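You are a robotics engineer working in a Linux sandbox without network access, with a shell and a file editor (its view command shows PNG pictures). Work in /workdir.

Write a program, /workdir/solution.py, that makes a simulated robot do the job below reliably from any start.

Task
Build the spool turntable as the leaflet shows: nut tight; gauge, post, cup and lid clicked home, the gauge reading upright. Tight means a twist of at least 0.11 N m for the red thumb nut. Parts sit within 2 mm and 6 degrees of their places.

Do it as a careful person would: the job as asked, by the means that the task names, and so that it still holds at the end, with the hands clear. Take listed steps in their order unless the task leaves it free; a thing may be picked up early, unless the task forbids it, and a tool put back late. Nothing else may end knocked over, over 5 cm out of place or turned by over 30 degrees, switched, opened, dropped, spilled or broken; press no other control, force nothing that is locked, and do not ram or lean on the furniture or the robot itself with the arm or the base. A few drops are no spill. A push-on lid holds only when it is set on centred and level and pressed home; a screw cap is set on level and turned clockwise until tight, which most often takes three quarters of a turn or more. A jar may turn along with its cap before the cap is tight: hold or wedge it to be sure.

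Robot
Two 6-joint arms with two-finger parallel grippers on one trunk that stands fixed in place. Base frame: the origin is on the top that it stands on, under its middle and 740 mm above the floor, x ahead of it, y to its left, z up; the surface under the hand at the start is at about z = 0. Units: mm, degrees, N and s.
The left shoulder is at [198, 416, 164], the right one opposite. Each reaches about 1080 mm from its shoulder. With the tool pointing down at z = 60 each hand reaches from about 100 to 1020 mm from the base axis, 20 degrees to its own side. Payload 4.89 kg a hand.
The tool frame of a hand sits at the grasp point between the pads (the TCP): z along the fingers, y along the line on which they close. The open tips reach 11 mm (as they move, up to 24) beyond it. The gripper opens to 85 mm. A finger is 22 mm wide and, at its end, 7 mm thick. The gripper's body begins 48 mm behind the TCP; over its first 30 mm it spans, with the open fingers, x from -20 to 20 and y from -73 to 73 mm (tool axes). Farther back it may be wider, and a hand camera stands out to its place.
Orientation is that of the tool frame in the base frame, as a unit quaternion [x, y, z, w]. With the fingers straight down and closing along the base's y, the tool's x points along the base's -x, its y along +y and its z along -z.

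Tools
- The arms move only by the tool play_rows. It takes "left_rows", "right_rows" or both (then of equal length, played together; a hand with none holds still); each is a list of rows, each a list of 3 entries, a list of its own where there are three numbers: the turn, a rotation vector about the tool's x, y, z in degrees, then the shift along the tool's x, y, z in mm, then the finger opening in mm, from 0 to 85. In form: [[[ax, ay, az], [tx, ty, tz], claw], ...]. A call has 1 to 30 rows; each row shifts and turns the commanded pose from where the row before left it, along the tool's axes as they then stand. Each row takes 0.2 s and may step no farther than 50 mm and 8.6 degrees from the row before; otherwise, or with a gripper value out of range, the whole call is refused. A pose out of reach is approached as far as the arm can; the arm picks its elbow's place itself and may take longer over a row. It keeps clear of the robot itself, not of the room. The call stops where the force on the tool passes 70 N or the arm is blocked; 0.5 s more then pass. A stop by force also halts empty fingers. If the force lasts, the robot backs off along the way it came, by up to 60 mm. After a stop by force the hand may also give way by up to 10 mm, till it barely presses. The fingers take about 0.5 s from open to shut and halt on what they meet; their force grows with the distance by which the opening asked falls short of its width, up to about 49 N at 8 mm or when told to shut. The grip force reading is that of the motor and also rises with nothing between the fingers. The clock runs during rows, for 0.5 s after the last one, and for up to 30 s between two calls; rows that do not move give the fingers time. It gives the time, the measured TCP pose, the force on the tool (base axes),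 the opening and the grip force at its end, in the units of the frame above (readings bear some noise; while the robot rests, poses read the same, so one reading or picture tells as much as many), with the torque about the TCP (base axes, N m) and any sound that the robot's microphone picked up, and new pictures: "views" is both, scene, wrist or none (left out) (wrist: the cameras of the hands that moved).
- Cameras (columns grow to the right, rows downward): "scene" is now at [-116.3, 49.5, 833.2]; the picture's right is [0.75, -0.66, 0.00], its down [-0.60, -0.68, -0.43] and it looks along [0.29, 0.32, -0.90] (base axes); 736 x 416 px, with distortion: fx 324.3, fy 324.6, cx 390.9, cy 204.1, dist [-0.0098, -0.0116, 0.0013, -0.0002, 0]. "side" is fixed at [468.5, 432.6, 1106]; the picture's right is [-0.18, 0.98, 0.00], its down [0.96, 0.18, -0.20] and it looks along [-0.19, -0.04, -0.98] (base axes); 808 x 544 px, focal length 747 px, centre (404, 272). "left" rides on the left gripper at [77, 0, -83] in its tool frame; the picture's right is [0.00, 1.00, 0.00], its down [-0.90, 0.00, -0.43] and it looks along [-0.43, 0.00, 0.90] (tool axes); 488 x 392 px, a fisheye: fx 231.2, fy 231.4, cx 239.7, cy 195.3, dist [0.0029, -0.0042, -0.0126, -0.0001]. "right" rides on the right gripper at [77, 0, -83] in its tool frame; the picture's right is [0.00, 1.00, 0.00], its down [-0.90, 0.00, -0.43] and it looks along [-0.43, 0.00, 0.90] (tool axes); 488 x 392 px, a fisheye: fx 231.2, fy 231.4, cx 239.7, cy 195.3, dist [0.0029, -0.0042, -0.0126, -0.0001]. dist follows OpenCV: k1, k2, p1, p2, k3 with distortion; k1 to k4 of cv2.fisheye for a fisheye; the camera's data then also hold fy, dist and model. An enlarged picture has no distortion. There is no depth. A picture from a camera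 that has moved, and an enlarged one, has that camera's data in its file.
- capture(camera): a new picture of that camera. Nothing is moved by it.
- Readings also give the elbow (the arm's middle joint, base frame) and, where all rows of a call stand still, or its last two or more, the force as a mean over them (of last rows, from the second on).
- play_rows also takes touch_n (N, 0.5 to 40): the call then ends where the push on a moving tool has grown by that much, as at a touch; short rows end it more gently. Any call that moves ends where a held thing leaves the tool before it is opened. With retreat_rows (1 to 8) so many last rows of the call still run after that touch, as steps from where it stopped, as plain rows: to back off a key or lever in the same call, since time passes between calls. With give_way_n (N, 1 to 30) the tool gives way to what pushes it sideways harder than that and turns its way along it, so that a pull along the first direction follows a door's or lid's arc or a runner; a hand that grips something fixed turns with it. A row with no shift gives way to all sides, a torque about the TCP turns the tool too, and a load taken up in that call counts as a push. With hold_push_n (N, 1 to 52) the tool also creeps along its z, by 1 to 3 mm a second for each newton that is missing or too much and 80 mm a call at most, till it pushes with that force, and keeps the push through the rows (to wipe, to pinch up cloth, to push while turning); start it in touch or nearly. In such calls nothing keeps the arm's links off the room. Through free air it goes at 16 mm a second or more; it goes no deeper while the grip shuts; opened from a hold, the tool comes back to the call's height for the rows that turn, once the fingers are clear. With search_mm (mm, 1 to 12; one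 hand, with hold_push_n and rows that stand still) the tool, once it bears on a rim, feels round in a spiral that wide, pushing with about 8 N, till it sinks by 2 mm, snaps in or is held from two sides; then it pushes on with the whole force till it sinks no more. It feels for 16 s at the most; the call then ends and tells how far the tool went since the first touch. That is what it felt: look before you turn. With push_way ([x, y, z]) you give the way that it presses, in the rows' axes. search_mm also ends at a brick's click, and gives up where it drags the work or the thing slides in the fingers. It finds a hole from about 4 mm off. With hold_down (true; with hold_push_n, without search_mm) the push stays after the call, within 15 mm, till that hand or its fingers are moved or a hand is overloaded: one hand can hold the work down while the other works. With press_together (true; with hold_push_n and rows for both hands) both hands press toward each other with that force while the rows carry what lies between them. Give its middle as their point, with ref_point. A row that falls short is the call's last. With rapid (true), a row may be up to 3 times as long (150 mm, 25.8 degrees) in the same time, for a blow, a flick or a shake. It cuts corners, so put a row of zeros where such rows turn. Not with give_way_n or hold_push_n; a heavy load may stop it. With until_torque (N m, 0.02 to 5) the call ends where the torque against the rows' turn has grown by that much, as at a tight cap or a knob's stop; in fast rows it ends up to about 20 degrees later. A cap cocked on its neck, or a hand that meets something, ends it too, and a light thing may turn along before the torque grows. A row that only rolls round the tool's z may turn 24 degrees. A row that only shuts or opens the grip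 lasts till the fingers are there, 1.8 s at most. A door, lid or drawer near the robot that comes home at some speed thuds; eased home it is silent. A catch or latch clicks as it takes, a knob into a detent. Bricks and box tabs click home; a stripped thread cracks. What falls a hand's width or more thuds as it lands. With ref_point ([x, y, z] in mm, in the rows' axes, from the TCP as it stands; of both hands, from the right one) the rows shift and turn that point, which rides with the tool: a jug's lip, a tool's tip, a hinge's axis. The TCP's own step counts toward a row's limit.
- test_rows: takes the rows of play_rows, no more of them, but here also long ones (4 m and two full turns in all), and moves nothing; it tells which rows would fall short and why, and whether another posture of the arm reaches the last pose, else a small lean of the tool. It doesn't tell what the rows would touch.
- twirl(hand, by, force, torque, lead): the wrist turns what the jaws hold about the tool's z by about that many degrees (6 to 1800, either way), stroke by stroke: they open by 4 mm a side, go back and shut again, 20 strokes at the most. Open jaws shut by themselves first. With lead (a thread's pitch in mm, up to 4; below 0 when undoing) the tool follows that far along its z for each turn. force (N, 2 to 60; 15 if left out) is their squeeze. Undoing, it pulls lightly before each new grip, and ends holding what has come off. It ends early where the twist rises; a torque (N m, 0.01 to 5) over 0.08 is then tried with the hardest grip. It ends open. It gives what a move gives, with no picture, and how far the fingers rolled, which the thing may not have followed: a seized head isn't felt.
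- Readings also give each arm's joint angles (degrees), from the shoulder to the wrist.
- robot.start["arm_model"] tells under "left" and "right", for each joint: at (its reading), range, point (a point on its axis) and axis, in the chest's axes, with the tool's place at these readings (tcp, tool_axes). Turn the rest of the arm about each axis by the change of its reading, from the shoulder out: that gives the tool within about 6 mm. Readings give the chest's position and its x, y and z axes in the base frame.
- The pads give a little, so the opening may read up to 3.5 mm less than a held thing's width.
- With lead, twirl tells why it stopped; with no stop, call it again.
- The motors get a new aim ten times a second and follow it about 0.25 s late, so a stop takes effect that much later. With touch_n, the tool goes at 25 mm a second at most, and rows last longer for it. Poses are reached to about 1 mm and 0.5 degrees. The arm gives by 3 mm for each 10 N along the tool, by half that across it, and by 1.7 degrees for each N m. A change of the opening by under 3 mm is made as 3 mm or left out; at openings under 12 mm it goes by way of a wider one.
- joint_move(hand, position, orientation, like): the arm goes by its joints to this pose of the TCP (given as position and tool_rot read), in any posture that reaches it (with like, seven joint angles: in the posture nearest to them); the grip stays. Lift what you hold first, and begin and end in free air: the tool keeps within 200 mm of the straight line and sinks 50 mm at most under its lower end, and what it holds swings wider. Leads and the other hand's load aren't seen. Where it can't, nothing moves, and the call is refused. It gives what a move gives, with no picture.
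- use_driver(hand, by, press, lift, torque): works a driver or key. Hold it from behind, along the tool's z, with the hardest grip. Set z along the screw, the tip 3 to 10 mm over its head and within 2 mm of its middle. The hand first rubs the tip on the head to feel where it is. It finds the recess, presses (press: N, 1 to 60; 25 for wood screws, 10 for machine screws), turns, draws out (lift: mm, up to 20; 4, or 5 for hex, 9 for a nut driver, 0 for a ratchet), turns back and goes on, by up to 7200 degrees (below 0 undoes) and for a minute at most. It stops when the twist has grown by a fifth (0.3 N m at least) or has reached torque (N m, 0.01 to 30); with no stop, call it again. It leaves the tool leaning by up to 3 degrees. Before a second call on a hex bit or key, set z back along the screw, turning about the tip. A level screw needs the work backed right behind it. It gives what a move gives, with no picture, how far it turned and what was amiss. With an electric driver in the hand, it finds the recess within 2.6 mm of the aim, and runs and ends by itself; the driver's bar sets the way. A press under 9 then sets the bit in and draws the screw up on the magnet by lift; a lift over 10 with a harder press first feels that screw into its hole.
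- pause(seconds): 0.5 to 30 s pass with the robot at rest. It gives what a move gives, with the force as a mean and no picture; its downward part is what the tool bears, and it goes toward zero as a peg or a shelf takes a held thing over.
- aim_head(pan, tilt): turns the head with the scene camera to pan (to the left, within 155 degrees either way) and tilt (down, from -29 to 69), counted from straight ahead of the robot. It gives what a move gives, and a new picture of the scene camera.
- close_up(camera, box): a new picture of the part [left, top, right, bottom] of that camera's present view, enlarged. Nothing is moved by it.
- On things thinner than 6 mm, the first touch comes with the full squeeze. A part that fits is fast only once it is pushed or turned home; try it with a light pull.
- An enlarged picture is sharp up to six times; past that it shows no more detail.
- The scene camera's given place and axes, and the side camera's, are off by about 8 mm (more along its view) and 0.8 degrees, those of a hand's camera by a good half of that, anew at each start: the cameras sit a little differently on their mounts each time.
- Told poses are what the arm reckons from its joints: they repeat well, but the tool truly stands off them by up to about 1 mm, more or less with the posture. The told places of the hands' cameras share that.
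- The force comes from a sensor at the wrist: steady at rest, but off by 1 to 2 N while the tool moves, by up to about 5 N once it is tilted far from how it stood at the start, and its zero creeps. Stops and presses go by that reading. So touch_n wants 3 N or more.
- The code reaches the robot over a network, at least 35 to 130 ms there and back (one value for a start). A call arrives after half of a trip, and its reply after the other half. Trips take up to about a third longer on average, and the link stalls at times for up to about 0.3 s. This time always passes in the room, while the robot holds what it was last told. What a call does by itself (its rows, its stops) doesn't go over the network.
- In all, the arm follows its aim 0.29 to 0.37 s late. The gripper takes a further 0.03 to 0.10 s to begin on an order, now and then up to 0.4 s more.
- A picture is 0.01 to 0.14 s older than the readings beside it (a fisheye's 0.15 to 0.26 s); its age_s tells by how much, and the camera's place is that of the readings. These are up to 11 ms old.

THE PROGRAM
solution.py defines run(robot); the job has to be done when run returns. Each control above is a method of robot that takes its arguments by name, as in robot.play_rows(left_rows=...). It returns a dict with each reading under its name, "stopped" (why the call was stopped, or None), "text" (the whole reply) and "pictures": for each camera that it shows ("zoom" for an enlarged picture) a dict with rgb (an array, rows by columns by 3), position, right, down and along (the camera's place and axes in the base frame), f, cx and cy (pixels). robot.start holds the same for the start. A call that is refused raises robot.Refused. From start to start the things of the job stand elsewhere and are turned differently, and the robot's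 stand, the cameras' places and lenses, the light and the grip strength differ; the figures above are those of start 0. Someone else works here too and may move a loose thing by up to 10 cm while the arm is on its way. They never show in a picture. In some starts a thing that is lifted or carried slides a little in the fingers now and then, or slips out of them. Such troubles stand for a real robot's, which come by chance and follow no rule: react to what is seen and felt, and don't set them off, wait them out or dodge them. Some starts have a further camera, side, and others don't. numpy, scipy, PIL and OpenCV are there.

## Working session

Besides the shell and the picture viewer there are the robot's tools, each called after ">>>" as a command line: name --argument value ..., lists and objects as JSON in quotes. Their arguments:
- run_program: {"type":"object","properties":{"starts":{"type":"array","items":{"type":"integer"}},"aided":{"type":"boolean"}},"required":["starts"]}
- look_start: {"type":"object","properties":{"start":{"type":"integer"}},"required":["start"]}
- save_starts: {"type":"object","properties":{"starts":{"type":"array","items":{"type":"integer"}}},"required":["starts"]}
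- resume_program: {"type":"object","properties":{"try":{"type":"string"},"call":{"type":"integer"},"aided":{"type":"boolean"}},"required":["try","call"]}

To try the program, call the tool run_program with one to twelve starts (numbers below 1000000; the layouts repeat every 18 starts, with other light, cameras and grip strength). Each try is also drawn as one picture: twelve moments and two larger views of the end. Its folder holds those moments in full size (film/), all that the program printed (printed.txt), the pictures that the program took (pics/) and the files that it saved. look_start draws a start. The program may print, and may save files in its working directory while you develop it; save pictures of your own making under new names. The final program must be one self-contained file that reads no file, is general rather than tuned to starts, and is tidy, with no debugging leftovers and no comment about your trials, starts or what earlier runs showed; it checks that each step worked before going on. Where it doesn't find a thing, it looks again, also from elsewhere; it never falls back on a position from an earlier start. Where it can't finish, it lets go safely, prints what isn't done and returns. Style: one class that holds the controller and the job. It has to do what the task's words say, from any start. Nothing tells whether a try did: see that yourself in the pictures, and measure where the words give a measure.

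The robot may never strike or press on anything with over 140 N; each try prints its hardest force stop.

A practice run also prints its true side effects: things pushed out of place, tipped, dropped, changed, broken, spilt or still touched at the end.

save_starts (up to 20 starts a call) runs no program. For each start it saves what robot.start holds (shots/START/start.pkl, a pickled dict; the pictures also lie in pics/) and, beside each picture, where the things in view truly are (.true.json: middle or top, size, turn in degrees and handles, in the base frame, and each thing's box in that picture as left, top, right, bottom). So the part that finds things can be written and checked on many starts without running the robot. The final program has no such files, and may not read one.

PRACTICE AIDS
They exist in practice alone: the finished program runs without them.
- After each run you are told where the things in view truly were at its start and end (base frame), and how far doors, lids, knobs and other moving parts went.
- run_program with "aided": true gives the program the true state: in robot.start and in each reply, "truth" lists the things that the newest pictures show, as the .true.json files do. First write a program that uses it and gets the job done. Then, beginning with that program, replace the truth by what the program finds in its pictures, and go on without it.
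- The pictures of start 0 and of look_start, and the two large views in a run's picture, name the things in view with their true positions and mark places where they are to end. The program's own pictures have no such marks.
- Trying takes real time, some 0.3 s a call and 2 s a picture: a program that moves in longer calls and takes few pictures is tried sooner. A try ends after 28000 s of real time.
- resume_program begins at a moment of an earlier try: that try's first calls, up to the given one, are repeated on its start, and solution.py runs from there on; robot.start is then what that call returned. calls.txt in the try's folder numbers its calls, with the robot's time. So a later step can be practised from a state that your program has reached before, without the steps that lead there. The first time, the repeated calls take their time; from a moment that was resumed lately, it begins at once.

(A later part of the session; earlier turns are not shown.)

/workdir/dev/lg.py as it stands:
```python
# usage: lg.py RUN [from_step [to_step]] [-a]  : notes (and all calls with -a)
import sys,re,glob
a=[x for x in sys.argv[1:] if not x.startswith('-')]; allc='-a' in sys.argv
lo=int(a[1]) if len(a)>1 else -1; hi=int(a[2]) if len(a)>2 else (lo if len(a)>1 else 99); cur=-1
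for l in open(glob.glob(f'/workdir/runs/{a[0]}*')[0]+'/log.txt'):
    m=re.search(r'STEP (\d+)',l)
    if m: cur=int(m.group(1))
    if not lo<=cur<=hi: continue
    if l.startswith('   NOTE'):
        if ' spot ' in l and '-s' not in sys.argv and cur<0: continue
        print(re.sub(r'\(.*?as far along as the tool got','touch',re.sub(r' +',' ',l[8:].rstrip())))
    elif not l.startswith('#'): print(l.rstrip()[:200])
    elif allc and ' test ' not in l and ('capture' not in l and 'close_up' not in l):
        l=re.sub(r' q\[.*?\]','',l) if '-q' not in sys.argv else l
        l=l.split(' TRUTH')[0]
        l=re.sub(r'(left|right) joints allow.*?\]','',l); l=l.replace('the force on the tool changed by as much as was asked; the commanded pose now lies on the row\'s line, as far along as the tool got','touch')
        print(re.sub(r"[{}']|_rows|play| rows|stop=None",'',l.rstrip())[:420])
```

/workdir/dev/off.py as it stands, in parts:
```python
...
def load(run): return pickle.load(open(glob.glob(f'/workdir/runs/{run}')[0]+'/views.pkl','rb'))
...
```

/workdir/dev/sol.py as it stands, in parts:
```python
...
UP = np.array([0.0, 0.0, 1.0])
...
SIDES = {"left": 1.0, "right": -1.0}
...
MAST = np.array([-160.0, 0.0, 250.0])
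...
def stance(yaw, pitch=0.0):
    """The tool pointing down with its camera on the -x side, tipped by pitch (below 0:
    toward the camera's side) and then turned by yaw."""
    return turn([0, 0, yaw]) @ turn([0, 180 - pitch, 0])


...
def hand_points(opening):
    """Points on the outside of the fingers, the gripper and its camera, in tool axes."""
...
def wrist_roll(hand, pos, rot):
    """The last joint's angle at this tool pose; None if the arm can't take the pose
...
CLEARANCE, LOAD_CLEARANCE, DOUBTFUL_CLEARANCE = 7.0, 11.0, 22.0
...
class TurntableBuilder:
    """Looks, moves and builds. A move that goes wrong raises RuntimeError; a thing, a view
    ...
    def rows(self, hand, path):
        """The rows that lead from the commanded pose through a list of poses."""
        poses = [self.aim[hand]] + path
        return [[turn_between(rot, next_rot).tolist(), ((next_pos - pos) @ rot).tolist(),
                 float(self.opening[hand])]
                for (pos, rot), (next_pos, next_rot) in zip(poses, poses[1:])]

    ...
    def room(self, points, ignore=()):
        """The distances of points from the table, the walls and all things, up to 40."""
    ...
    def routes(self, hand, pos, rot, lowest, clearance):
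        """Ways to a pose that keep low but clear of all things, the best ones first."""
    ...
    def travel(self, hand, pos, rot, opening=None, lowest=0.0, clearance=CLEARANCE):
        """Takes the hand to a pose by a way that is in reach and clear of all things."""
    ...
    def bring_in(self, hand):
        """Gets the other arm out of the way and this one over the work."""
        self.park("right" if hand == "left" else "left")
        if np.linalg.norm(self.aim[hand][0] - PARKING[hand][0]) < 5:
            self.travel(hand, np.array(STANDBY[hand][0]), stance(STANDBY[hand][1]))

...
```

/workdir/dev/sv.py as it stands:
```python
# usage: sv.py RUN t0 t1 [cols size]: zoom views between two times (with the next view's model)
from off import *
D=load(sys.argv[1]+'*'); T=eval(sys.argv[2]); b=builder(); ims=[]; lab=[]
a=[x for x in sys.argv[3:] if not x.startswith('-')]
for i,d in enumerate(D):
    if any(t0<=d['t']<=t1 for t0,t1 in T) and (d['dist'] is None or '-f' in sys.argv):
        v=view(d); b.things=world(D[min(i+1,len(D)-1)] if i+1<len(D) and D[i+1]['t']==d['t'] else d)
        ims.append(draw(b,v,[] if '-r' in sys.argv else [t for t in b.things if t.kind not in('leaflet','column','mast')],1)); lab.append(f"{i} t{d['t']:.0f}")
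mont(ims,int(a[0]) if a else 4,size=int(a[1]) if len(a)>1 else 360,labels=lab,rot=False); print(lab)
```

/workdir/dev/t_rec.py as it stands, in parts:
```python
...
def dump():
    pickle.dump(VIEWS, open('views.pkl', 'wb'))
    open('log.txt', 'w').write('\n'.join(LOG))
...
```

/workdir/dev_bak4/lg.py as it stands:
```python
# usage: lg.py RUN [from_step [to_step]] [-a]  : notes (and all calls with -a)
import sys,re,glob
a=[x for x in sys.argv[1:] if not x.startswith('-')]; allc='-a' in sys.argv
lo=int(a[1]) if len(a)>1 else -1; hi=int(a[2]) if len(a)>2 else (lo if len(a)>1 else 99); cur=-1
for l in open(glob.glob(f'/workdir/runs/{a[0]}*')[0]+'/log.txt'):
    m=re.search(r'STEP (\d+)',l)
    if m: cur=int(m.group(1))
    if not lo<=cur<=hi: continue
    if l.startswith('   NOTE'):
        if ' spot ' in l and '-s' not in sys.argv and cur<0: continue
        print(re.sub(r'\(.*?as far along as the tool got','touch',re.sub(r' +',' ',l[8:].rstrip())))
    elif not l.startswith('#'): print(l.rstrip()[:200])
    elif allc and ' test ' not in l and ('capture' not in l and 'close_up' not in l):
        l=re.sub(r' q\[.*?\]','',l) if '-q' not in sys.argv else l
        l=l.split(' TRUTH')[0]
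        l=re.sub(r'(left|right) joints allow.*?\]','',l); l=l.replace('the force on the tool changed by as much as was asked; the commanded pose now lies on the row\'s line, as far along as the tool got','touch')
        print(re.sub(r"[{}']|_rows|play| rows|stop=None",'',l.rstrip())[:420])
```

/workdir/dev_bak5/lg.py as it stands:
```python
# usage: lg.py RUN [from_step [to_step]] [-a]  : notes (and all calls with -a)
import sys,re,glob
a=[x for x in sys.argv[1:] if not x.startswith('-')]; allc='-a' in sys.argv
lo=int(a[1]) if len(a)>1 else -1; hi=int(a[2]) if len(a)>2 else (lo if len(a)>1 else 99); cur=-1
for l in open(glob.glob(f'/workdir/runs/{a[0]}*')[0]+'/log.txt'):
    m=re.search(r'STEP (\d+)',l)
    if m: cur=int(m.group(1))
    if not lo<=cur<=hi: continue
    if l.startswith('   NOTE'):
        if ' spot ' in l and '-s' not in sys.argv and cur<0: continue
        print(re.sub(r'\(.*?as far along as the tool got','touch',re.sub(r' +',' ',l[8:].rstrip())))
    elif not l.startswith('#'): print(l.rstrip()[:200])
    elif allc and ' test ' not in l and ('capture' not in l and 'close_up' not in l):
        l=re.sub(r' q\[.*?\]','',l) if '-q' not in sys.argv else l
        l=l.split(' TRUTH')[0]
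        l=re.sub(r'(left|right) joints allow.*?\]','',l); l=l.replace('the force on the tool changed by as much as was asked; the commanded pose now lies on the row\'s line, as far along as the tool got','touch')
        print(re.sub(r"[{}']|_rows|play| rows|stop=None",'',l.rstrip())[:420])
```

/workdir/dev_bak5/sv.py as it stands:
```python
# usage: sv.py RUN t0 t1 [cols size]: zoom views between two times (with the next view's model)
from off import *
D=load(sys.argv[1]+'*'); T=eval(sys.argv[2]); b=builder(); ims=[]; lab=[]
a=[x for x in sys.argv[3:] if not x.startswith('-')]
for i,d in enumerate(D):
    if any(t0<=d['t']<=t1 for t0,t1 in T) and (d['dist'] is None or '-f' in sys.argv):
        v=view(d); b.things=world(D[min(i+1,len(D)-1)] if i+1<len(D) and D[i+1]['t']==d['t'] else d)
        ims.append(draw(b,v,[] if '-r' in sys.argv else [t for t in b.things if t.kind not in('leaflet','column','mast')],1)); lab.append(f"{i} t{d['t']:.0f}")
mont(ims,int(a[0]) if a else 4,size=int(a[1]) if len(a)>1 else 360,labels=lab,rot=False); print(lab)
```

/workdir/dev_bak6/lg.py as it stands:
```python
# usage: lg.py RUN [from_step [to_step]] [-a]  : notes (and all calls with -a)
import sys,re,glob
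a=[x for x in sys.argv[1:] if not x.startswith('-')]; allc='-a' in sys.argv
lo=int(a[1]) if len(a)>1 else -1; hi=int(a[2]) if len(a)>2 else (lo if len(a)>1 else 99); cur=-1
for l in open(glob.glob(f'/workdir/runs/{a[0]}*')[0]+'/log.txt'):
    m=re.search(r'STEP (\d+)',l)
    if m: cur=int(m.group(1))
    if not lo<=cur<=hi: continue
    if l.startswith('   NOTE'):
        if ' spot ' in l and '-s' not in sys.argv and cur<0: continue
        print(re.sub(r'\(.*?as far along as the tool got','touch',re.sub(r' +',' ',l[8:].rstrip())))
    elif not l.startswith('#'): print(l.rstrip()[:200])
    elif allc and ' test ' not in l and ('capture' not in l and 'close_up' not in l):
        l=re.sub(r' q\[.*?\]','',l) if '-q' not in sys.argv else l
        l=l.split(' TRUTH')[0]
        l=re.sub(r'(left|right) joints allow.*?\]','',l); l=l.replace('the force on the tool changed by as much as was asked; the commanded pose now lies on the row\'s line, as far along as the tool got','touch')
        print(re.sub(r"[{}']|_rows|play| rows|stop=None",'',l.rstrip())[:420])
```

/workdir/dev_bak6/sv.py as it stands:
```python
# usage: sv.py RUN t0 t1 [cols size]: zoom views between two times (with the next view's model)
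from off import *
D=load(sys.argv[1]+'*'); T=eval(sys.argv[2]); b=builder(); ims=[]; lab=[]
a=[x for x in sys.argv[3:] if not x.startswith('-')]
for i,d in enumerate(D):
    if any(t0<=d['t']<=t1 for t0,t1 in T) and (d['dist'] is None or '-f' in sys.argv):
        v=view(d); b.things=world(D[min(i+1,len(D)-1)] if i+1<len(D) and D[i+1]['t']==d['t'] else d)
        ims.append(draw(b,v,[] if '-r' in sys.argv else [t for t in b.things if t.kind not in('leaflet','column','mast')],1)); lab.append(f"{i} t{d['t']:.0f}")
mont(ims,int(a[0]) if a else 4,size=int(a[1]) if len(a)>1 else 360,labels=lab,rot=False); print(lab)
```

>>> run_program --starts '[152,145]' --aided true

```text
start 152: the program ran to its end; ended at 1322 s after 670 calls; force stops 0; side effects: none; picture: runs/045_start152/film.png
truly, at the start (base frame, mm): turntable base middle [309.0, 429.0, 31.0], turned -110.0 degrees; race disc middle [255.0, 624.0, 7.0], turned -92.0 degrees; ball cage middle [194.0, 764.0, 7.0], turned -97.0 degrees; spool platter middle [285.0, 223.0, 10.0], turned -92.0 degrees; sample spool middle [467.0, 117.0, 22.0], turned -82.0 degrees; steel ball middle [380.0, 720.0, 13.0], turned -94.0 degrees; steel ball middle [376.0, 674.0, 13.0], turned -94.0 degrees; steel ball middle [373.0, 628.0, 13.0], turned -94.0 degrees; steel ball middle [426.0, 717.0, 13.0], turned -94.0 degrees; steel ball middle [422.0, 671.0, 13.0], turned -94.0 degrees; steel ball middle [419.0, 625.0, 13.0], turned -94.0 degrees; felt plug middle [532.0, 230.0, 9.0], turned -63.0 degrees; desiccant pod middle [309.0, 804.0, 20.0], turned -65.0 degrees; desiccant pod middle [397.0, 816.0, 20.0], turned -101.0 degrees; red thumb nut middle [165.0, 238.0, 7.0], turned -63.0 degrees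; wiper post middle [456.0, 323.0, 24.0], turned -111.0 degrees
truly, at the end (base frame, mm): turntable base middle [303.0, 413.0, 31.0], turned -110.0 degrees; race disc middle [311.0, 437.0, 19.0], turned -127.0 degrees; ball cage middle [312.0, 437.0, 22.0], turned -170.0 degrees; spool platter middle [311.0, 437.0, 40.0], turned -172.0 degrees; sample spool middle [310.0, 437.0, 58.0], turned -132.0 degrees; steel ball middle [288.0, 464.0, 23.0], turned 161.0 degrees; steel ball middle [348.0, 443.0, 23.0], turned -138.0 degrees; steel ball middle [299.0, 402.0, 23.0], turned -93.0 degrees; steel ball middle [276.0, 430.0, 23.0], turned -124.0 degrees; steel ball middle [323.0, 471.0, 23.0], turned -96.0 degrees; steel ball middle [335.0, 409.0, 23.0], turned -3.0 degrees; felt plug middle [315.0, 324.0, 72.0], turned -84.0 degrees; desiccant pod middle [287.0, 516.0, 32.0], turned -85.0 degrees; desiccant pod middle [380.0, 482.0, 32.0], turned -120.0 degrees; red thumb nut middle [311.0, 437.0, 58.0], turned -158.0 degrees; wiper post middle [315.0, 324.0, 36.0], turned -86.0 degrees
troubles: ['437s the cage is not where it was'] cpu 125

start 145: the program ran to its end; ended at 1305 s after 825 calls; force stops 0; side effects: none; picture: runs/045_start145/film.png
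truly, at the start (base frame, mm): turntable base middle [258.0, 436.0, 31.0], turned -102.0 degrees; race disc middle [188.0, 628.0, 7.0], turned -89.0 degrees; ball cage middle [173.0, 758.0, 7.0], turned -72.0 degrees; spool platter middle [143.0, 231.0, 10.0], turned -92.0 degrees; sample spool middle [463.0, 147.0, 22.0], turned -107.0 degrees; steel ball middle [282.0, 711.0, 13.0], turned -92.0 degrees; steel ball middle [280.0, 666.0, 13.0], turned -92.0 degrees; steel ball middle [278.0, 620.0, 13.0], turned -92.0 degrees; steel ball middle [328.0, 710.0, 13.0], turned -92.0 degrees; steel ball middle [326.0, 664.0, 13.0], turned -92.0 degrees; steel ball middle [324.0, 618.0, 13.0], turned -92.0 degrees; felt plug middle [357.0, 237.0, 9.0], turned -76.0 degrees; desiccant pod middle [281.0, 774.0, 20.0], turned -85.0 degrees; desiccant pod middle [454.0, 779.0, 20.0], turned -120.0 degrees; red thumb nut middle [73.0, 134.0, 7.0], turned -69.0 degrees; wiper post middle [305.0, 271.0, 24.0], turned -79.0 degrees
truly, at the end (base frame, mm): turntable base middle [271.0, 414.0, 31.0], turned -102.0 degrees; race disc middle [277.0, 439.0, 19.0], turned -161.0 degrees; ball cage middle [276.0, 439.0, 22.0], turned -162.0 degrees; spool platter middle [277.0, 439.0, 40.0], turned -179.0 degrees; sample spool middle [463.0, 147.0, 22.0], turned -107.0 degrees; steel ball middle [250.0, 464.0, 23.0], turned 162.0 degrees; steel ball middle [312.0, 450.0, 23.0], turned -147.0 degrees; steel ball middle [243.0, 428.0, 23.0], turned -128.0 degrees; steel ball middle [285.0, 475.0, 23.0], turned -72.0 degrees; steel ball middle [304.0, 414.0, 23.0], turned -67.0 degrees; felt plug middle [357.0, 237.0, 9.0], turned -76.0 degrees; desiccant pod middle [241.0,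 514.0, 32.0], turned -128.0 degrees; desiccant pod middle [339.0, 493.0, 32.0], turned 2.0 degrees; red thumb nut middle [-14.0, 161.0, 7.0], turned -59.0 degrees; wiper post middle [305.0, 271.0, 24.0], turned -79.0 degrees; wiper cup middle [243.0, 276.0, 11.0], turned -104.0 degrees
Stopped: no clear way for the right hand.
Not mounted: nut, post, cup, felt, lid, spool.
troubles: ['526s the ball slipped out of the fingers', '856s the nut is not where it was', '944s no clear way for the right hand', '986s no clear way for the right hand', '1025s no clear way for the right hand', '1066s no clear way for the right hand', '1110s no clear way for the right hand', '1151s no clear way for the right hand', '1195s no clear way for the right hand', '1237s no clear way for the right hand', '1281s no clear way for the right hand', '1281s no clear way for the right hand'] cpu 269
```

```bash
cd /workdir && cp dev/final_044.py solution.py && cd dev && python3 lg.py 045_start145 12 | grep -v "stranger" | cut -c1-200 | sed -n 1,48p; grep -A14 "#[0-9]* 9[34][0-9]s plan nut" /workdir/runs/045_start145/log.txt | cut -c1-330 | head -24
```

```text
#467 848s STEP 12 nut
#467 848s plan nut (30, 0) 5.38
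#471 856s sight nut -0.0 False [ 7.14 -5.33 0. ] -0.0
#471 856s TROUBLE the nut is not where it was
 at mount_next:1973 > pick:1722 LookupError
#478 868s base 0.63 [ 0.12 -0.74 0.01] [271.12 413.34 0. ] -101.91
#483 878s outlook right -40
#489 887s made out nut 0.0 [ 84.65 139.81 26.07] [ 0.23 -0.92 0.31] [(0.0, 120), (0.0, 110), (0.0, 90), (0.0, 80), (0.0, 70)]
#588 928s made out nut 0.92 [-14.36 162.28 0.81] [ 0.04 -0.06 1. ] [(0.92, 10), (0.92, 0), (0.91, 0), (0.9, 180), (0.89, 180)]
#588 928s plan nut (330, 0) 6.15
#592 944s base 0.64 [-0.23 0.08 -0.02] [271.29 413.51 0. ] -101.94
#594 944s placed 0.73 True [-0.64 1.08 0.16] 0.0
#594 944s plan nut (330, 0) 6.15
#602 944s TROUBLE no clear way for the right hand
 at mount_next:1973 > pick:1720 > hover_over:1714 > travel:867 LookupError
#605 952s base 0.64 [ 0.03 -0.01 0. ] [271.26 413.49 0. ] -101.93
#609 961s outlook right -40
#615 969s made out nut 0.93 [-13.94 161.59 1.14] [ 0.01 -0.01 1. ] [(0.93, 0), (0.92, 0), (0.88, 180), (0.87, 180), (0.86, 180)]
#615 969s plan nut (225, 0) 6.44
#620 986s base 0.64 [0.09 0.02 0.01] [271.17 413.47 0. ] -101.94
#622 986s placed 0.74 True [-0.96 1.33 0.71] 0.0
#622 986s plan nut (225, 0) 6.45
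#630 986s TROUBLE no clear way for the right hand
 at mount_next:1973 > pick:1720 > hover_over:1714 > travel:867 LookupError
#633 994s base 0.65 [-0.04 -0.01 -0. ] [271.21 413.48 0. ] -101.95
#637 1002s outlook right -40
#643 1010s made out nut 0.93 [-14.42 161.82 0.15] [ 0.04 -0.02 1. ] [(0.93, 0), (0.92, 0), (0.91, 0), (0.9, 10), (0.89, 180)]
#643 1010s plan nut (300, 0) 6.48
#647 1025s base 0.65 [-0.11 -0.06 -0.01] [271.34 413.47 0. ] -101.91
#649 1025s placed 0.72 True [-0.82 1.22 0.41] 0.0
#649 1025s plan nut (300, 0) 6.48
#658 1025s TROUBLE no clear way for the right hand
 at mount_next:1973 > pick:1720 > hover_over:1714 > travel:867 LookupError
#661 1033s base 0.65 [ 0.01 -0. 0. ] [271.33 413.46 0. ] -101.92
#665 1042s outlook right -40
#671 1050s made out nut 0.93 [-14.21 161.59 0.5 ] [ 0.03 -0.01 1. ] [(0.93, 0), (0.92, 10), (0.92, 0), (0.89, 180), (0.88, 180)]
#671 1050s plan nut (75, 0) 25.01
#675 1066s base 0.64 [ 0.01 -0.2 0. ] [271.41 413.27 0. ] -101.92
#677 1066s placed 0.73 True [-0.83 1.26 0.47] 0.0
#677 1066s plan nut (75, 0) 25.01
#683 1066s TROUBLE no clear way for the right hand
 at mount_next:1973 > pick:1720 > hover_over:1714 > travel:867 LookupError
#686 1074s base 0.64 [-0.01 0.02 -0. ] [271.41 413.29 0. ] -101.91
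#690 1083s outlook right -40
#697 1092s made out nut 0.92 [-14.21 161.8 0.61] [ 0.02 -0.03 1. ] [(0.92, 10), (0.92, 0), (0.91, 10), (0.91, 0), (0.89, 180)]
#697 1092s plan nut (120, 0) 25.28
#702 1110s base 0.64 [-0.09 0.32 -0.01] [271.36 413.62 0. ] -101.92
#704 1110s placed 0.72 True [-0.73 1.18 0.3 ] 0.0
   NOTE #594 944s plan nut (330, 0) 6.15
#595 test {'right_rows': '28 rows, claw 34.0'} right hand would fall short: row 27, 28 (row 27: the arm would meet the robot's body; short by 15.0 mm and 2.0 degrees; no clear posture reaches the last pose from here; it does with the tool turned b
#596 test {'right_rows': '28 rows, claw 34.0'} right hand would fall short: row 27, 28 (row 27: the arm would meet the robot's body; short by 19.0 mm and 2.0 degrees; no clear posture reaches the last pose from here; it does with the tool turned b
#597 test {'right_rows': '28 rows, claw 34.0'} right hand would fall short: row 26, 27, 28 (row 26: the arm would meet the robot's body; short by 5.0 mm and 1.0 degrees; no clear posture reaches the last pose from here; it does with the tool turne
#598 test {'right_rows': '28 rows, claw 34.0'} right hand would fall short: row 26, 27, 28 (row 26: the arm would meet the robot's body; short by 3.0 mm and 0.0 degrees; no clear posture reaches the last pose from here; it does with the tool turne
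#599 test {'right_rows': '28 rows, claw 34.0'} right hand would fall short: row 26, 27, 28 (row 26: the arm would meet the robot's body; short by 13.0 mm and 2.0 degrees; no clear posture reaches the last pose from here; it does with the tool turn
#600 test {'right_rows': '28 rows, claw 34.0'} right hand would fall short: row 26, 27, 28 (row 26: the arm would meet the robot's body; short by 6.0 mm and 1.0 degrees; no clear posture reaches the last pose from here; it does with the tool turne
#601 test {'right_rows': '28 rows, claw 34.0'} right hand would fall short: row 26, 27, 28 (row 26: the arm would meet the robot's body; short by 18.0 mm and 2.0 degrees; no clear posture reaches the last pose from here; it does with the tool turn
#602 test {'right_rows': '28 rows, claw 34.0'} right hand would fall short: row 27, 28 (row 27: the arm would meet the robot's body; short by 39.0 mm and 2.0 degrees; no clear posture reaches the last pose from here; it does with the tool turned b
   NOTE #602 944s TROUBLE no clear way for the right hand
   NOTE     at mount_next:1973 > pick:1720 > hover_over:1714 > travel:867 LookupError
#603 test {'right_rows': '4 rows, claw 85.0'} every row is in reach
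#604 951.8 play_rows {'right_rows': '7 rows, claw 85.0'} -> [279.0, 418.1, 149.3] F[0.0, -2.2, -0.5] T[0.36, 0.02, -0.01] w84.8 g0.2 q[65.6, 63.4, 0.0, 20.4, 80.1, 86.9, 39.6] stop=None right joints allow a turn about the tool's z of: [130.0, -210.0] TRUTH turntable base[271.0, 414.0, 31.0]y-102.0t0 race disc[277.0, 439.0, 19.0]
#605 capture
   NOTE #605 952s base 0.64 [ 0.03 -0.01  0.  ] [271.26 413.49   0.  ] -101.93
```

```bash
cd /workdir/dev && grep -E "^#(595|598|623|650|678) test" /workdir/runs/045_start145/log.txt | cut -c1-620; cat rt_t.py | head -30; python3 - <<'E'
import pickle
st=pickle.load(open('/workdir/shots/1/start.pkl','rb'))
import numpy as np
for j in st['arm_model']['right'] if isinstance(st['arm_model']['right'],list) else [st['arm_model']['right']]: print(j)
E
python3 sv.py 045_start145 "[(877,879),(926,929),(960,970)]" 3 480 -r -f
```

```text
#595 test {'right_rows': '28 rows, claw 34.0'} right hand would fall short: row 27, 28 (row 27: the arm would meet the robot's body; short by 15.0 mm and 2.0 degrees; no clear posture reaches the last pose from here; it does with the tool turned b
#598 test {'right_rows': '28 rows, claw 34.0'} right hand would fall short: row 26, 27, 28 (row 26: the arm would meet the robot's body; short by 3.0 mm and 0.0 degrees; no clear posture reaches the last pose from here; it does with the tool turne
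#623 test {'right_rows': '28 rows, claw 34.0'} right hand would fall short: row 27, 28 (row 27: the arm would meet the robot's body; short by 15.0 mm and 7.0 degrees; no clear posture reaches the last pose from here; it does with the tool turned b
#650 test {'right_rows': '28 rows, claw 34.0'} right hand would fall short: row 27, 28 (row 27: the arm would meet the robot's body; short by 13.0 mm and 3.0 degrees; no clear posture reaches the last pose from here; it does with the tool turned b
#678 test {'right_rows': '28 rows, claw 34.0'} right hand would fall short: row 27, 28 (row 27: the arm would meet the robot's body; short by 17.0 mm and 2.0 degrees; no clear posture reaches the last pose from here; it does with the tool turned b
from off import *
# heights of the held part's foot along planned carries, and plan feasibility
for run in sys.argv[1].split(','):
  out=[]
  t0=time.time()
  for n in eval(sys.argv[2]):
    try: b=snap(run,n)
    except KeyError: continue
    step=STEPS[n]; part=b.loose(step.kind); f=b.plan(step,part)
    if f is None: out.append(f'{n}:NOPLAN'+('' if b.seatable(step) else '(shift)')); continue
    pos,rot=grip_pose(part,*f); b.aim[step.hand]=(pos,rot); b.state=dict(b.state); b.state[step.hand+'_width']=part.shape.grip[0]
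    b.held=grip=grip_on(step.hand,part,pos,rot); part.on=None
    e,facing=b.seating(step,grip); p,r=b.seat_pose(step,grip,*facing); lift=(step.hover-step.seat)*UP; reach=part.shape.reach
    points=b.carried_points(step.hand)@r.T
    stops=[p+lift+turn([0,0,heading(r)])@(d,0,rise) for d in (reach+30,reach+15,15,0) for rise in (0,15,30)]
    stops=[s for s in stops if step.kind!='ball' and well_in_reach(step.hand,s,r) and b.room(points+s,[part]).min()>LOAD_CLEARANCE]
    path=next(b.routes(step.hand,(stops or [p+lift])[0],r,0,LOAD_CLEARANCE),None)
    if path is None: out.append(f'{n}:NOROUTE'); continue
    z=np.array([(q+a@grip.pos)[2] for q,a in path]); out.append(f'{n}:{z.mean():.0f}/{z.max():.0f}')
  print(run,' '.join(out),round(time.time()-t0))
{'at': [36.55, 17.66, 0.0, 84.52, 102.24, 89.99, 36.53], 'range': [[-170.0, 170.0], [-95.0, 112.0], [0.0, 0.0], [2.0, 164.0], [-66.0, 273.0], [-170.0, 170.0], [-175.0, 175.0]], 'point': [[60.0, -420.0, 0.0], [-22.2, -309.1, 0.0], [-22.2, -309.1, 0.0], [159.4, -337.6, 405.0], [467.2, -109.4, 322.3], [391.6, -7.4, 322.3], [472.0, 52.2, 222.4]], 'axis': [[0.0, 0.0, 1.0], [-0.5955, 0.8034, 0.0], [0.0, 0.0, 0.0], [-0.5955, 0.8034, 0.0], [0.5955, -0.8034, 0.0], [-0.8034, -0.5955, -0.001], [0.0007, 0.0007, -1.0]], 'slides': [False, False, False, False, False, False, False], 'tcp': [472.1, 52.3, 80.4], 'tool_axes': [[-1.0, -0.0002, -0.0007], [-0.0002, 1.0, 0.0007], [0.0007, 0.0007, -1.0]]}
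['126 t878', '130 t928', '135 t961', '136 t964', '137 t969']
```

View /tmp/a.png

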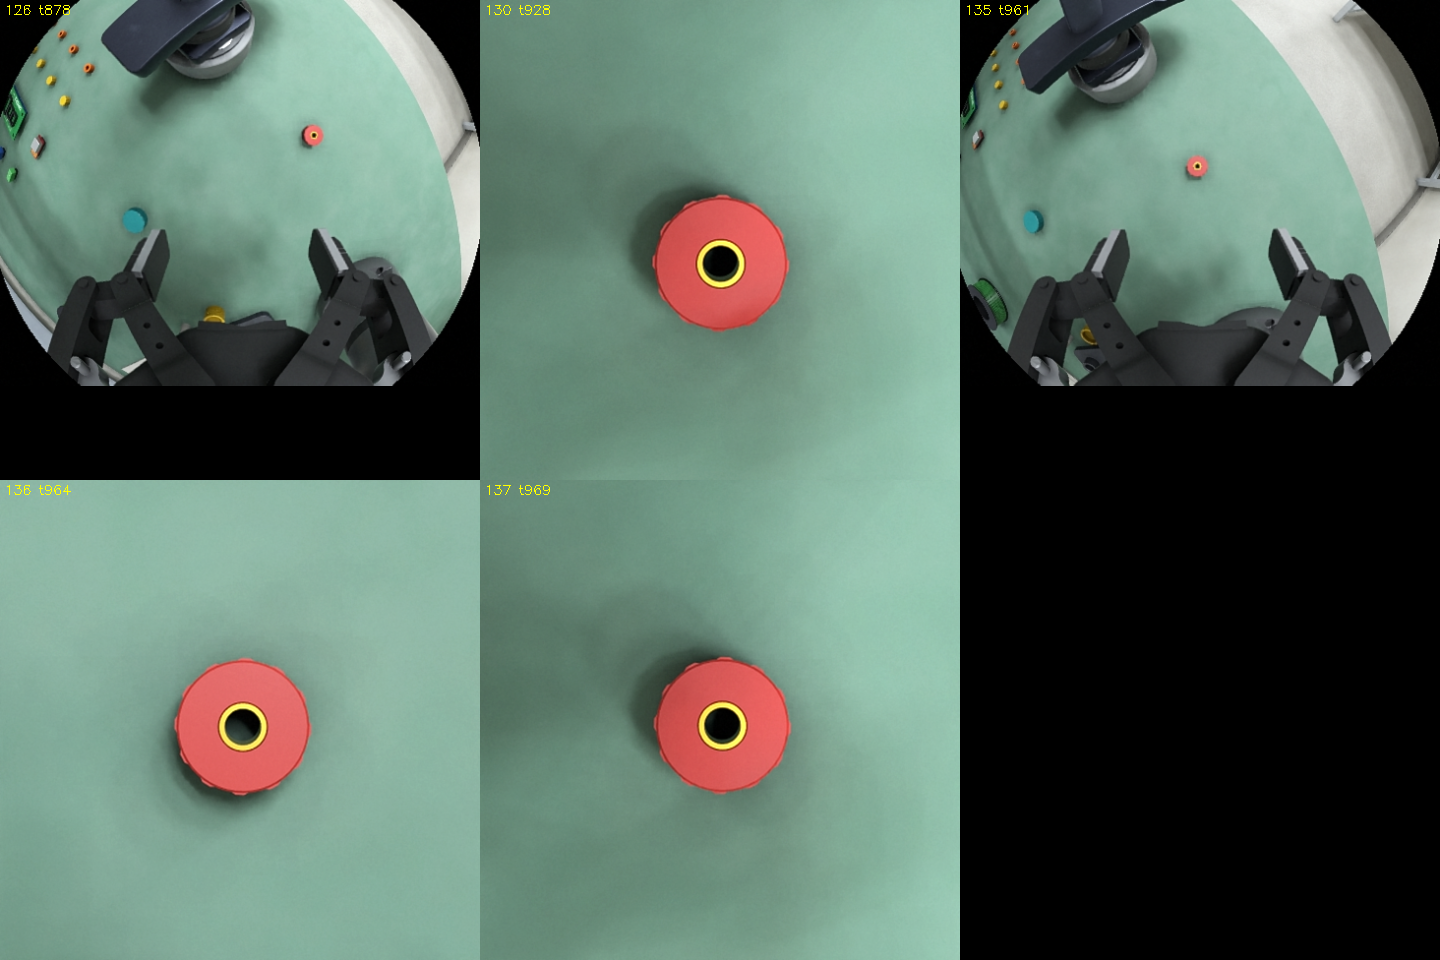

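```bash
cd /workdir/dev && cat build.sh && cat > t_map.py <<'E'

def run(robot):
    import pickle
    b = TurntableBuilder(robot); rng = np.random.default_rng(1); R = []
    for hand in ("right", "left"):
        b.bring_in(hand)
        b.travel(hand, np.array([300.0, 200.0 if hand == "right" else 700.0, 200.0]), stance(45), 34)
        n = 0
        while n < (700 if hand == "right" else 450):
            if hand == "right" and n < 480: xy = rng.uniform((-130, 20), (170, 420))
            elif hand == "left" and n < 330: xy = rng.uniform((-130, 20), (330, 760))
            else: xy = rng.uniform((-130, -40), (640, 920))
            pos = np.array([*xy, rng.choice([26, 26, 40, 70, 110])]); yaw = rng.uniform(0, 360); pitch = rng.choice([0, 0, 0, -10, -20, 10, -30, -40])
            rot = stance(yaw, pitch)
            if wrist_roll(hand, pos, rot) is None or (b.room(hand_points(34) @ rot.T + pos + 12 * UP) < 7).any(): continue
            n += 1; ok = False; text = 'no route'
            for path in islice(b.routes(hand, pos, rot, 95, CLEARANCE), 3):
                text = robot.test_rows(**{hand + "_rows": b.rows(hand, path + [(pos, rot)])})["text"]
                ok = "fall short" not in text
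                if ok or "no clear posture" in text: break
            R.append((hand, pos, yaw, pitch, ok, text))
    pickle.dump(R, open("map.pkl", "wb"))
    print(len(R), sum(not r[4] for r in R))
E
./build.sh t_map.py
```

```text
#!/bin/bash
# usage: build.sh [tail files]
cd /workdir/dev; cat p[0-9]_*.py > /workdir/dev/sol.py; cat sol.py "$@" > /workdir/solution.py; python3 -m py_compile /workdir/solution.py
```

>>> run_program --starts '[145]' --aided true

```text
start 145: the program ran to its end; ended at 275 s after 1181 calls; force stops 0; side effects: none; picture: runs/046_start145/film.png
truly, at the start (base frame, mm): turntable base middle [258.0, 436.0, 31.0], turned -102.0 degrees; race disc middle [188.0, 628.0, 7.0], turned -89.0 degrees; ball cage middle [173.0, 758.0, 7.0], turned -72.0 degrees; spool platter middle [143.0, 231.0, 10.0], turned -92.0 degrees; sample spool middle [463.0, 147.0, 22.0], turned -107.0 degrees; steel ball middle [282.0, 711.0, 13.0], turned -92.0 degrees; steel ball middle [280.0, 666.0, 13.0], turned -92.0 degrees; steel ball middle [278.0, 620.0, 13.0], turned -92.0 degrees; steel ball middle [328.0, 710.0, 13.0], turned -92.0 degrees; steel ball middle [326.0, 664.0, 13.0], turned -92.0 degrees; steel ball middle [324.0, 618.0, 13.0], turned -92.0 degrees; felt plug middle [357.0, 237.0, 9.0], turned -76.0 degrees; desiccant pod middle [281.0, 774.0, 20.0], turned -85.0 degrees; desiccant pod middle [454.0, 779.0, 20.0], turned -120.0 degrees; red thumb nut middle [73.0, 134.0, 7.0], turned -69.0 degrees; wiper post middle [305.0, 271.0, 24.0], turned -79.0 degrees
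truly, at the end (base frame, mm): turntable base middle [258.0, 436.0, 31.0], turned -102.0 degrees; race disc middle [188.0, 628.0, 7.0], turned -89.0 degrees; ball cage middle [173.0, 758.0, 7.0], turned -72.0 degrees; spool platter middle [143.0, 231.0, 10.0], turned -92.0 degrees; sample spool middle [463.0, 147.0, 22.0], turned -107.0 degrees; steel ball middle [282.0, 711.0, 13.0], turned -92.0 degrees; steel ball middle [280.0, 666.0, 13.0], turned -92.0 degrees; steel ball middle [278.0, 620.0, 13.0], turned -92.0 degrees; steel ball middle [328.0, 710.0, 13.0], turned -92.0 degrees; steel ball middle [326.0, 664.0, 13.0], turned -92.0 degrees; steel ball middle [324.0, 618.0, 13.0], turned -92.0 degrees; felt plug middle [357.0, 237.0, 9.0], turned -76.0 degrees; desiccant pod middle [281.0, 774.0, 20.0], turned -85.0 degrees; desiccant pod middle [454.0, 779.0, 20.0], turned -120.0 degrees; red thumb nut middle [73.0, 134.0, 7.0], turned -69.0 degrees; wiper post middle [305.0, 271.0, 24.0], turned -79.0 degrees
1150 150
```

```bash
cd /workdir && cp dev/final_044.py solution.py && ls runs | tail -1 && cd dev && cat > map_t.py <<'E'
from off import *
import collections
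R=pickle.load(open(glob.glob('/workdir/runs/046_*')[0]+'/map.pkl','rb'))
im=np.full((1000,2*800,3),255,'u1'); C=collections.Counter()
for hand,pos,yaw,pitch,ok,text in R:
    why='ok' if ok else 'noroute' if text=='no route' else ('last ' if 'no clear posture' in text or 'no posture' in text else 'way ')+re.sub(r'[0-9.]+','',text.split(':')[2].split(';')[0])[:40]
    C[hand,why]+=1
    col=(0,170,0) if ok else (200,200,0) if why=='noroute' else (0,0,255) if why.startswith('last') else (255,0,255)
    cv2.circle(im,(int(pos[0]+140+800*(hand=='left')),int(940-pos[1])),3 if ok else 5,col,-1)
for k in (0,800):
    cv2.circle(im,(140+k,940),46,(0,0,0),1); cv2.circle(im,(200+k,520),75,(0,0,0),1)
cv2.imwrite('/tmp/a.png',cv2.resize(im,None,fx=.7,fy=.7,interpolation=cv2.INTER_AREA))
for k,v in sorted(C.items()): print(k,v)
print([r[5] for r in R if not r[4] and r[5]!='no route'][0][:600])
E
python3 map_t.py
```

```text
046_start145
('left', "last  the arm would meet the robot's body") 2
('left', 'noroute') 13
('left', 'ok') 434
('left', "way  the arm would meet the robot's body") 1
('right', "last  the arm would meet the robot's body") 121
('right', 'noroute') 3
('right', 'ok') 566
('right', "way  the arm would meet the robot's body") 10
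right hand would fall short: row 22, 23, 24, 25, 26, 27, 28 (row 22: the arm would meet the robot's body; short by 3.0 mm and 0.0 degrees; no clear posture reaches the last pose from here; it does with the tool turned by [-28.0, -10.0, -4.0] degrees about the base axes)
```

View /tmp/a.png

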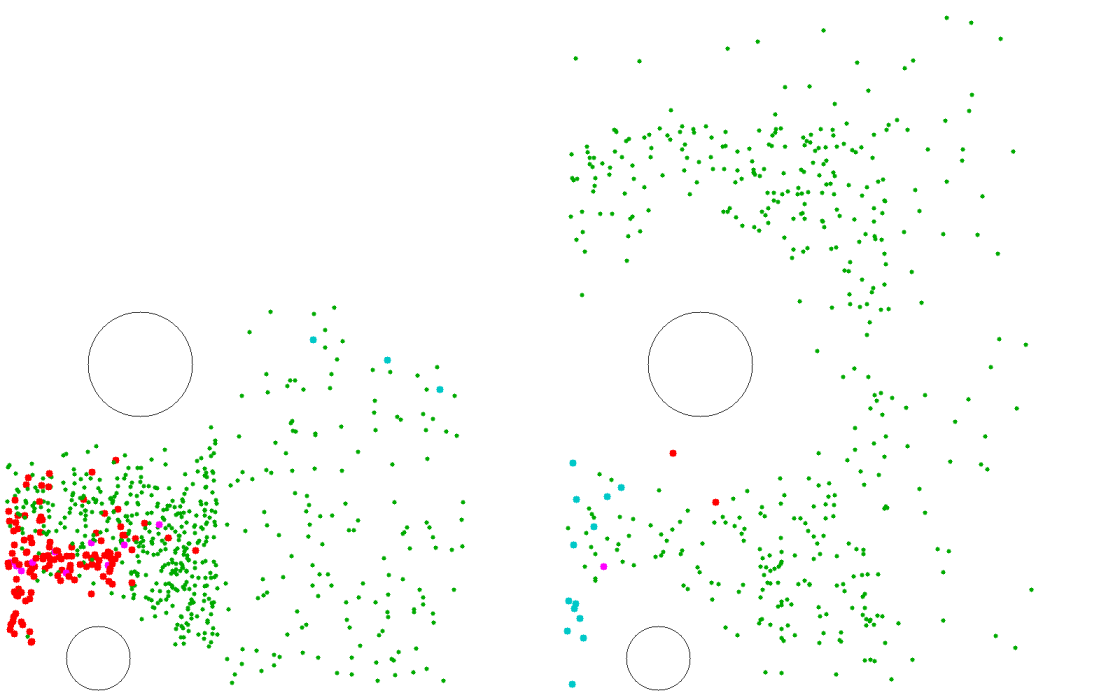

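```bash
cd /workdir/dev && cat > map_f.py <<'E'
from off import *
R=[r for r in pickle.load(open(glob.glob('/workdir/runs/046_*')[0]+'/map.pkl','rb')) if r[4] or 'no clear posture' in r[5]]
def joints(hand,pos,rot):
    side, along = SIDES[hand], rot[:, 2]
    foot = np.array([60.0, 420.0 * side, 0.0]); hub = foot + 164 * UP; wrist = pos - 242 * along - hub
    out = hypot(wrist[0], wrist[1]); swing = atan2(wrist[1], wrist[0]) + side * asin(134 / out)
    ahead = np.array([cos(swing), sin(swing), 0]); aside = side * np.array([sin(swing), -cos(swing), 0])
    link = ahead * -(along @ UP) + UP * (along @ ahead); link /= np.linalg.norm(link)
    span = wrist - 100 * link - 134 * aside; bend = (span @ span - 425 ** 2 - 392 ** 2) / (2 * 425 * 392)
    lean = atan2(span @ ahead, span[2]) - atan2(392 * sin(acos(bend)), 425 + 392 * bend)
    elbow = hub + 425 * (sin(lean) * ahead + cos(lean) * UP)
    return dict(fore=(elbow,hub+span),w1=(hub+span,hub+span+134*aside),w2=(hub+span+134*aside,hub+wrist),tool=(hub+wrist,pos-90*along),upper=(hub+138*aside,elbow+138*aside))
J=[joints(r[0],r[1],stance(r[2],r[3])) for r in R]; ok=np.array([r[4] for r in R])
S={k:np.array([j[k] for j in J]) for k in J[0]}
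def dist(k,p):
    a,b=S[k][:,0],S[k][:,1]; w=b-a; t=np.clip(((p-a)*w).sum(1)/(w*w).sum(1),0,1); return np.linalg.norm(p-a-t[:,None]*w,axis=1)
left=~ok
for it in range(4):
    best=[]
    for k in S:
        for p in product(range(-120,61,10),(0,),range(60,460,10)):
            d=dist(k,np.array(p,float)); r=np.sort(d[ok])[1]
            best.append((int((d[left]<r).sum()),k,p,round(r)))
    best.sort(key=lambda b:-b[0]); print(left.sum(),best[:4]); n,k,p,r=best[0]; left&=~(dist(k,np.array(p,float))<r)
    if it==0: first=best[0]
for i in np.where(left)[0]: print(R[i][0],R[i][1].round(),round(R[i][2]),R[i][3],end=' | ')
E
python3 map_f.py
```

```text
123 [(90, 'w1', (-60, 0, 300), 82), (89, 'w1', (-50, 0, 280), 80), (89, 'w1', (-50, 0, 290), 79), (87, 'w1', (-60, 0, 290), 80)]
33 [(17, 'w1', (-50, 0, 240), 86), (17, 'w1', (-50, 0, 250), 83), (17, 'w1', (-50, 0, 260), 81), (17, 'w1', (-40, 0, 240), 81)]
16 [(7, 'fore', (-120, 0, 230), 167), (7, 'fore', (-120, 0, 240), 162), (7, 'fore', (-120, 0, 250), 158), (7, 'fore', (-120, 0, 260), 154)]
9 [(3, 'w1', (-60, 0, 320), 83), (3, 'w1', (-60, 0, 330), 80), (3, 'w2', (-60, 0, 320), 79), (3, 'w2', (-60, 0, 330), 80)]
right [  9. 207.  70.] 84 10 | right [-96. 125.  26.] 38 -20 | right [ 28. 147.  40.] 342 0 | right [ 26. 282.  40.] 281 -40 | left [ 82. 222. 110.] 63 0 | left [ 21. 293.  70.] 203 -30 | 
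```

```bash
cd /workdir/dev && python3 - <<'E'
src=open('map_f.py').read().split('left=~ok')[0]; exec(src)
res=[]
for x0 in range(-130,-20,10):
  for H in range(200,420,20):
    a,b=S['w1'][:,0],S['w1'][:,1]; P=np.c_[np.full(len(a),x0),0*a[:,0],np.minimum(H,a[:,2])]
    w=b-a; t=np.clip(((P-a)*w).sum(1)/(w*w).sum(1),0,1); d=np.linalg.norm(P-a-t[:,None]*w,axis=1)
    for r in range(60,160,3): res.append((3*int((d[~ok]>=r).sum())+int((d[ok]<r).sum()),x0,H,r,int((d[~ok]>=r).sum()),int((d[ok]<r).sum())))
print(sorted(res)[:6])
res=[]
for p in product(range(-160,-20,10),(0,),range(160,360,10)):
    d=dist('w1',np.array(p,float))
    for r in range(60,220,3): res.append((3*int((d[~ok]>=r).sum())+int((d[ok]<r).sum()),p,r,int((d[~ok]>=r).sum()),int((d[ok]<r).sum())))
print(sorted(res)[:4])
d=dist('w1',MAST); print([(r,int((d[~ok]>=r).sum()),int((d[ok]<r).sum())) for r in range(150,215,5)])
E
```

```text
[(39, -50, 340, 81, 10, 9), (39, -50, 360, 81, 10, 9), (39, -50, 380, 81, 10, 9), (39, -50, 400, 81, 10, 9), (40, -50, 320, 81, 11, 7), (42, -50, 300, 81, 12, 6)]
[(46, (-80, 0, 280), 105, 8, 22), (49, (-70, 0, 290), 102, 8, 25), (50, (-70, 0, 290), 99, 10, 20), (51, (-80, 0, 290), 105, 9, 24)]
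[(150, 33, 36), (155, 29, 40), (160, 25, 44), (165, 21, 50), (170, 16, 53), (175, 9, 61), (180, 5, 67), (185, 3, 79), (190, 3, 88), (195, 3, 95), (200, 3, 107), (205, 3, 112), (210, 3, 120)]
```

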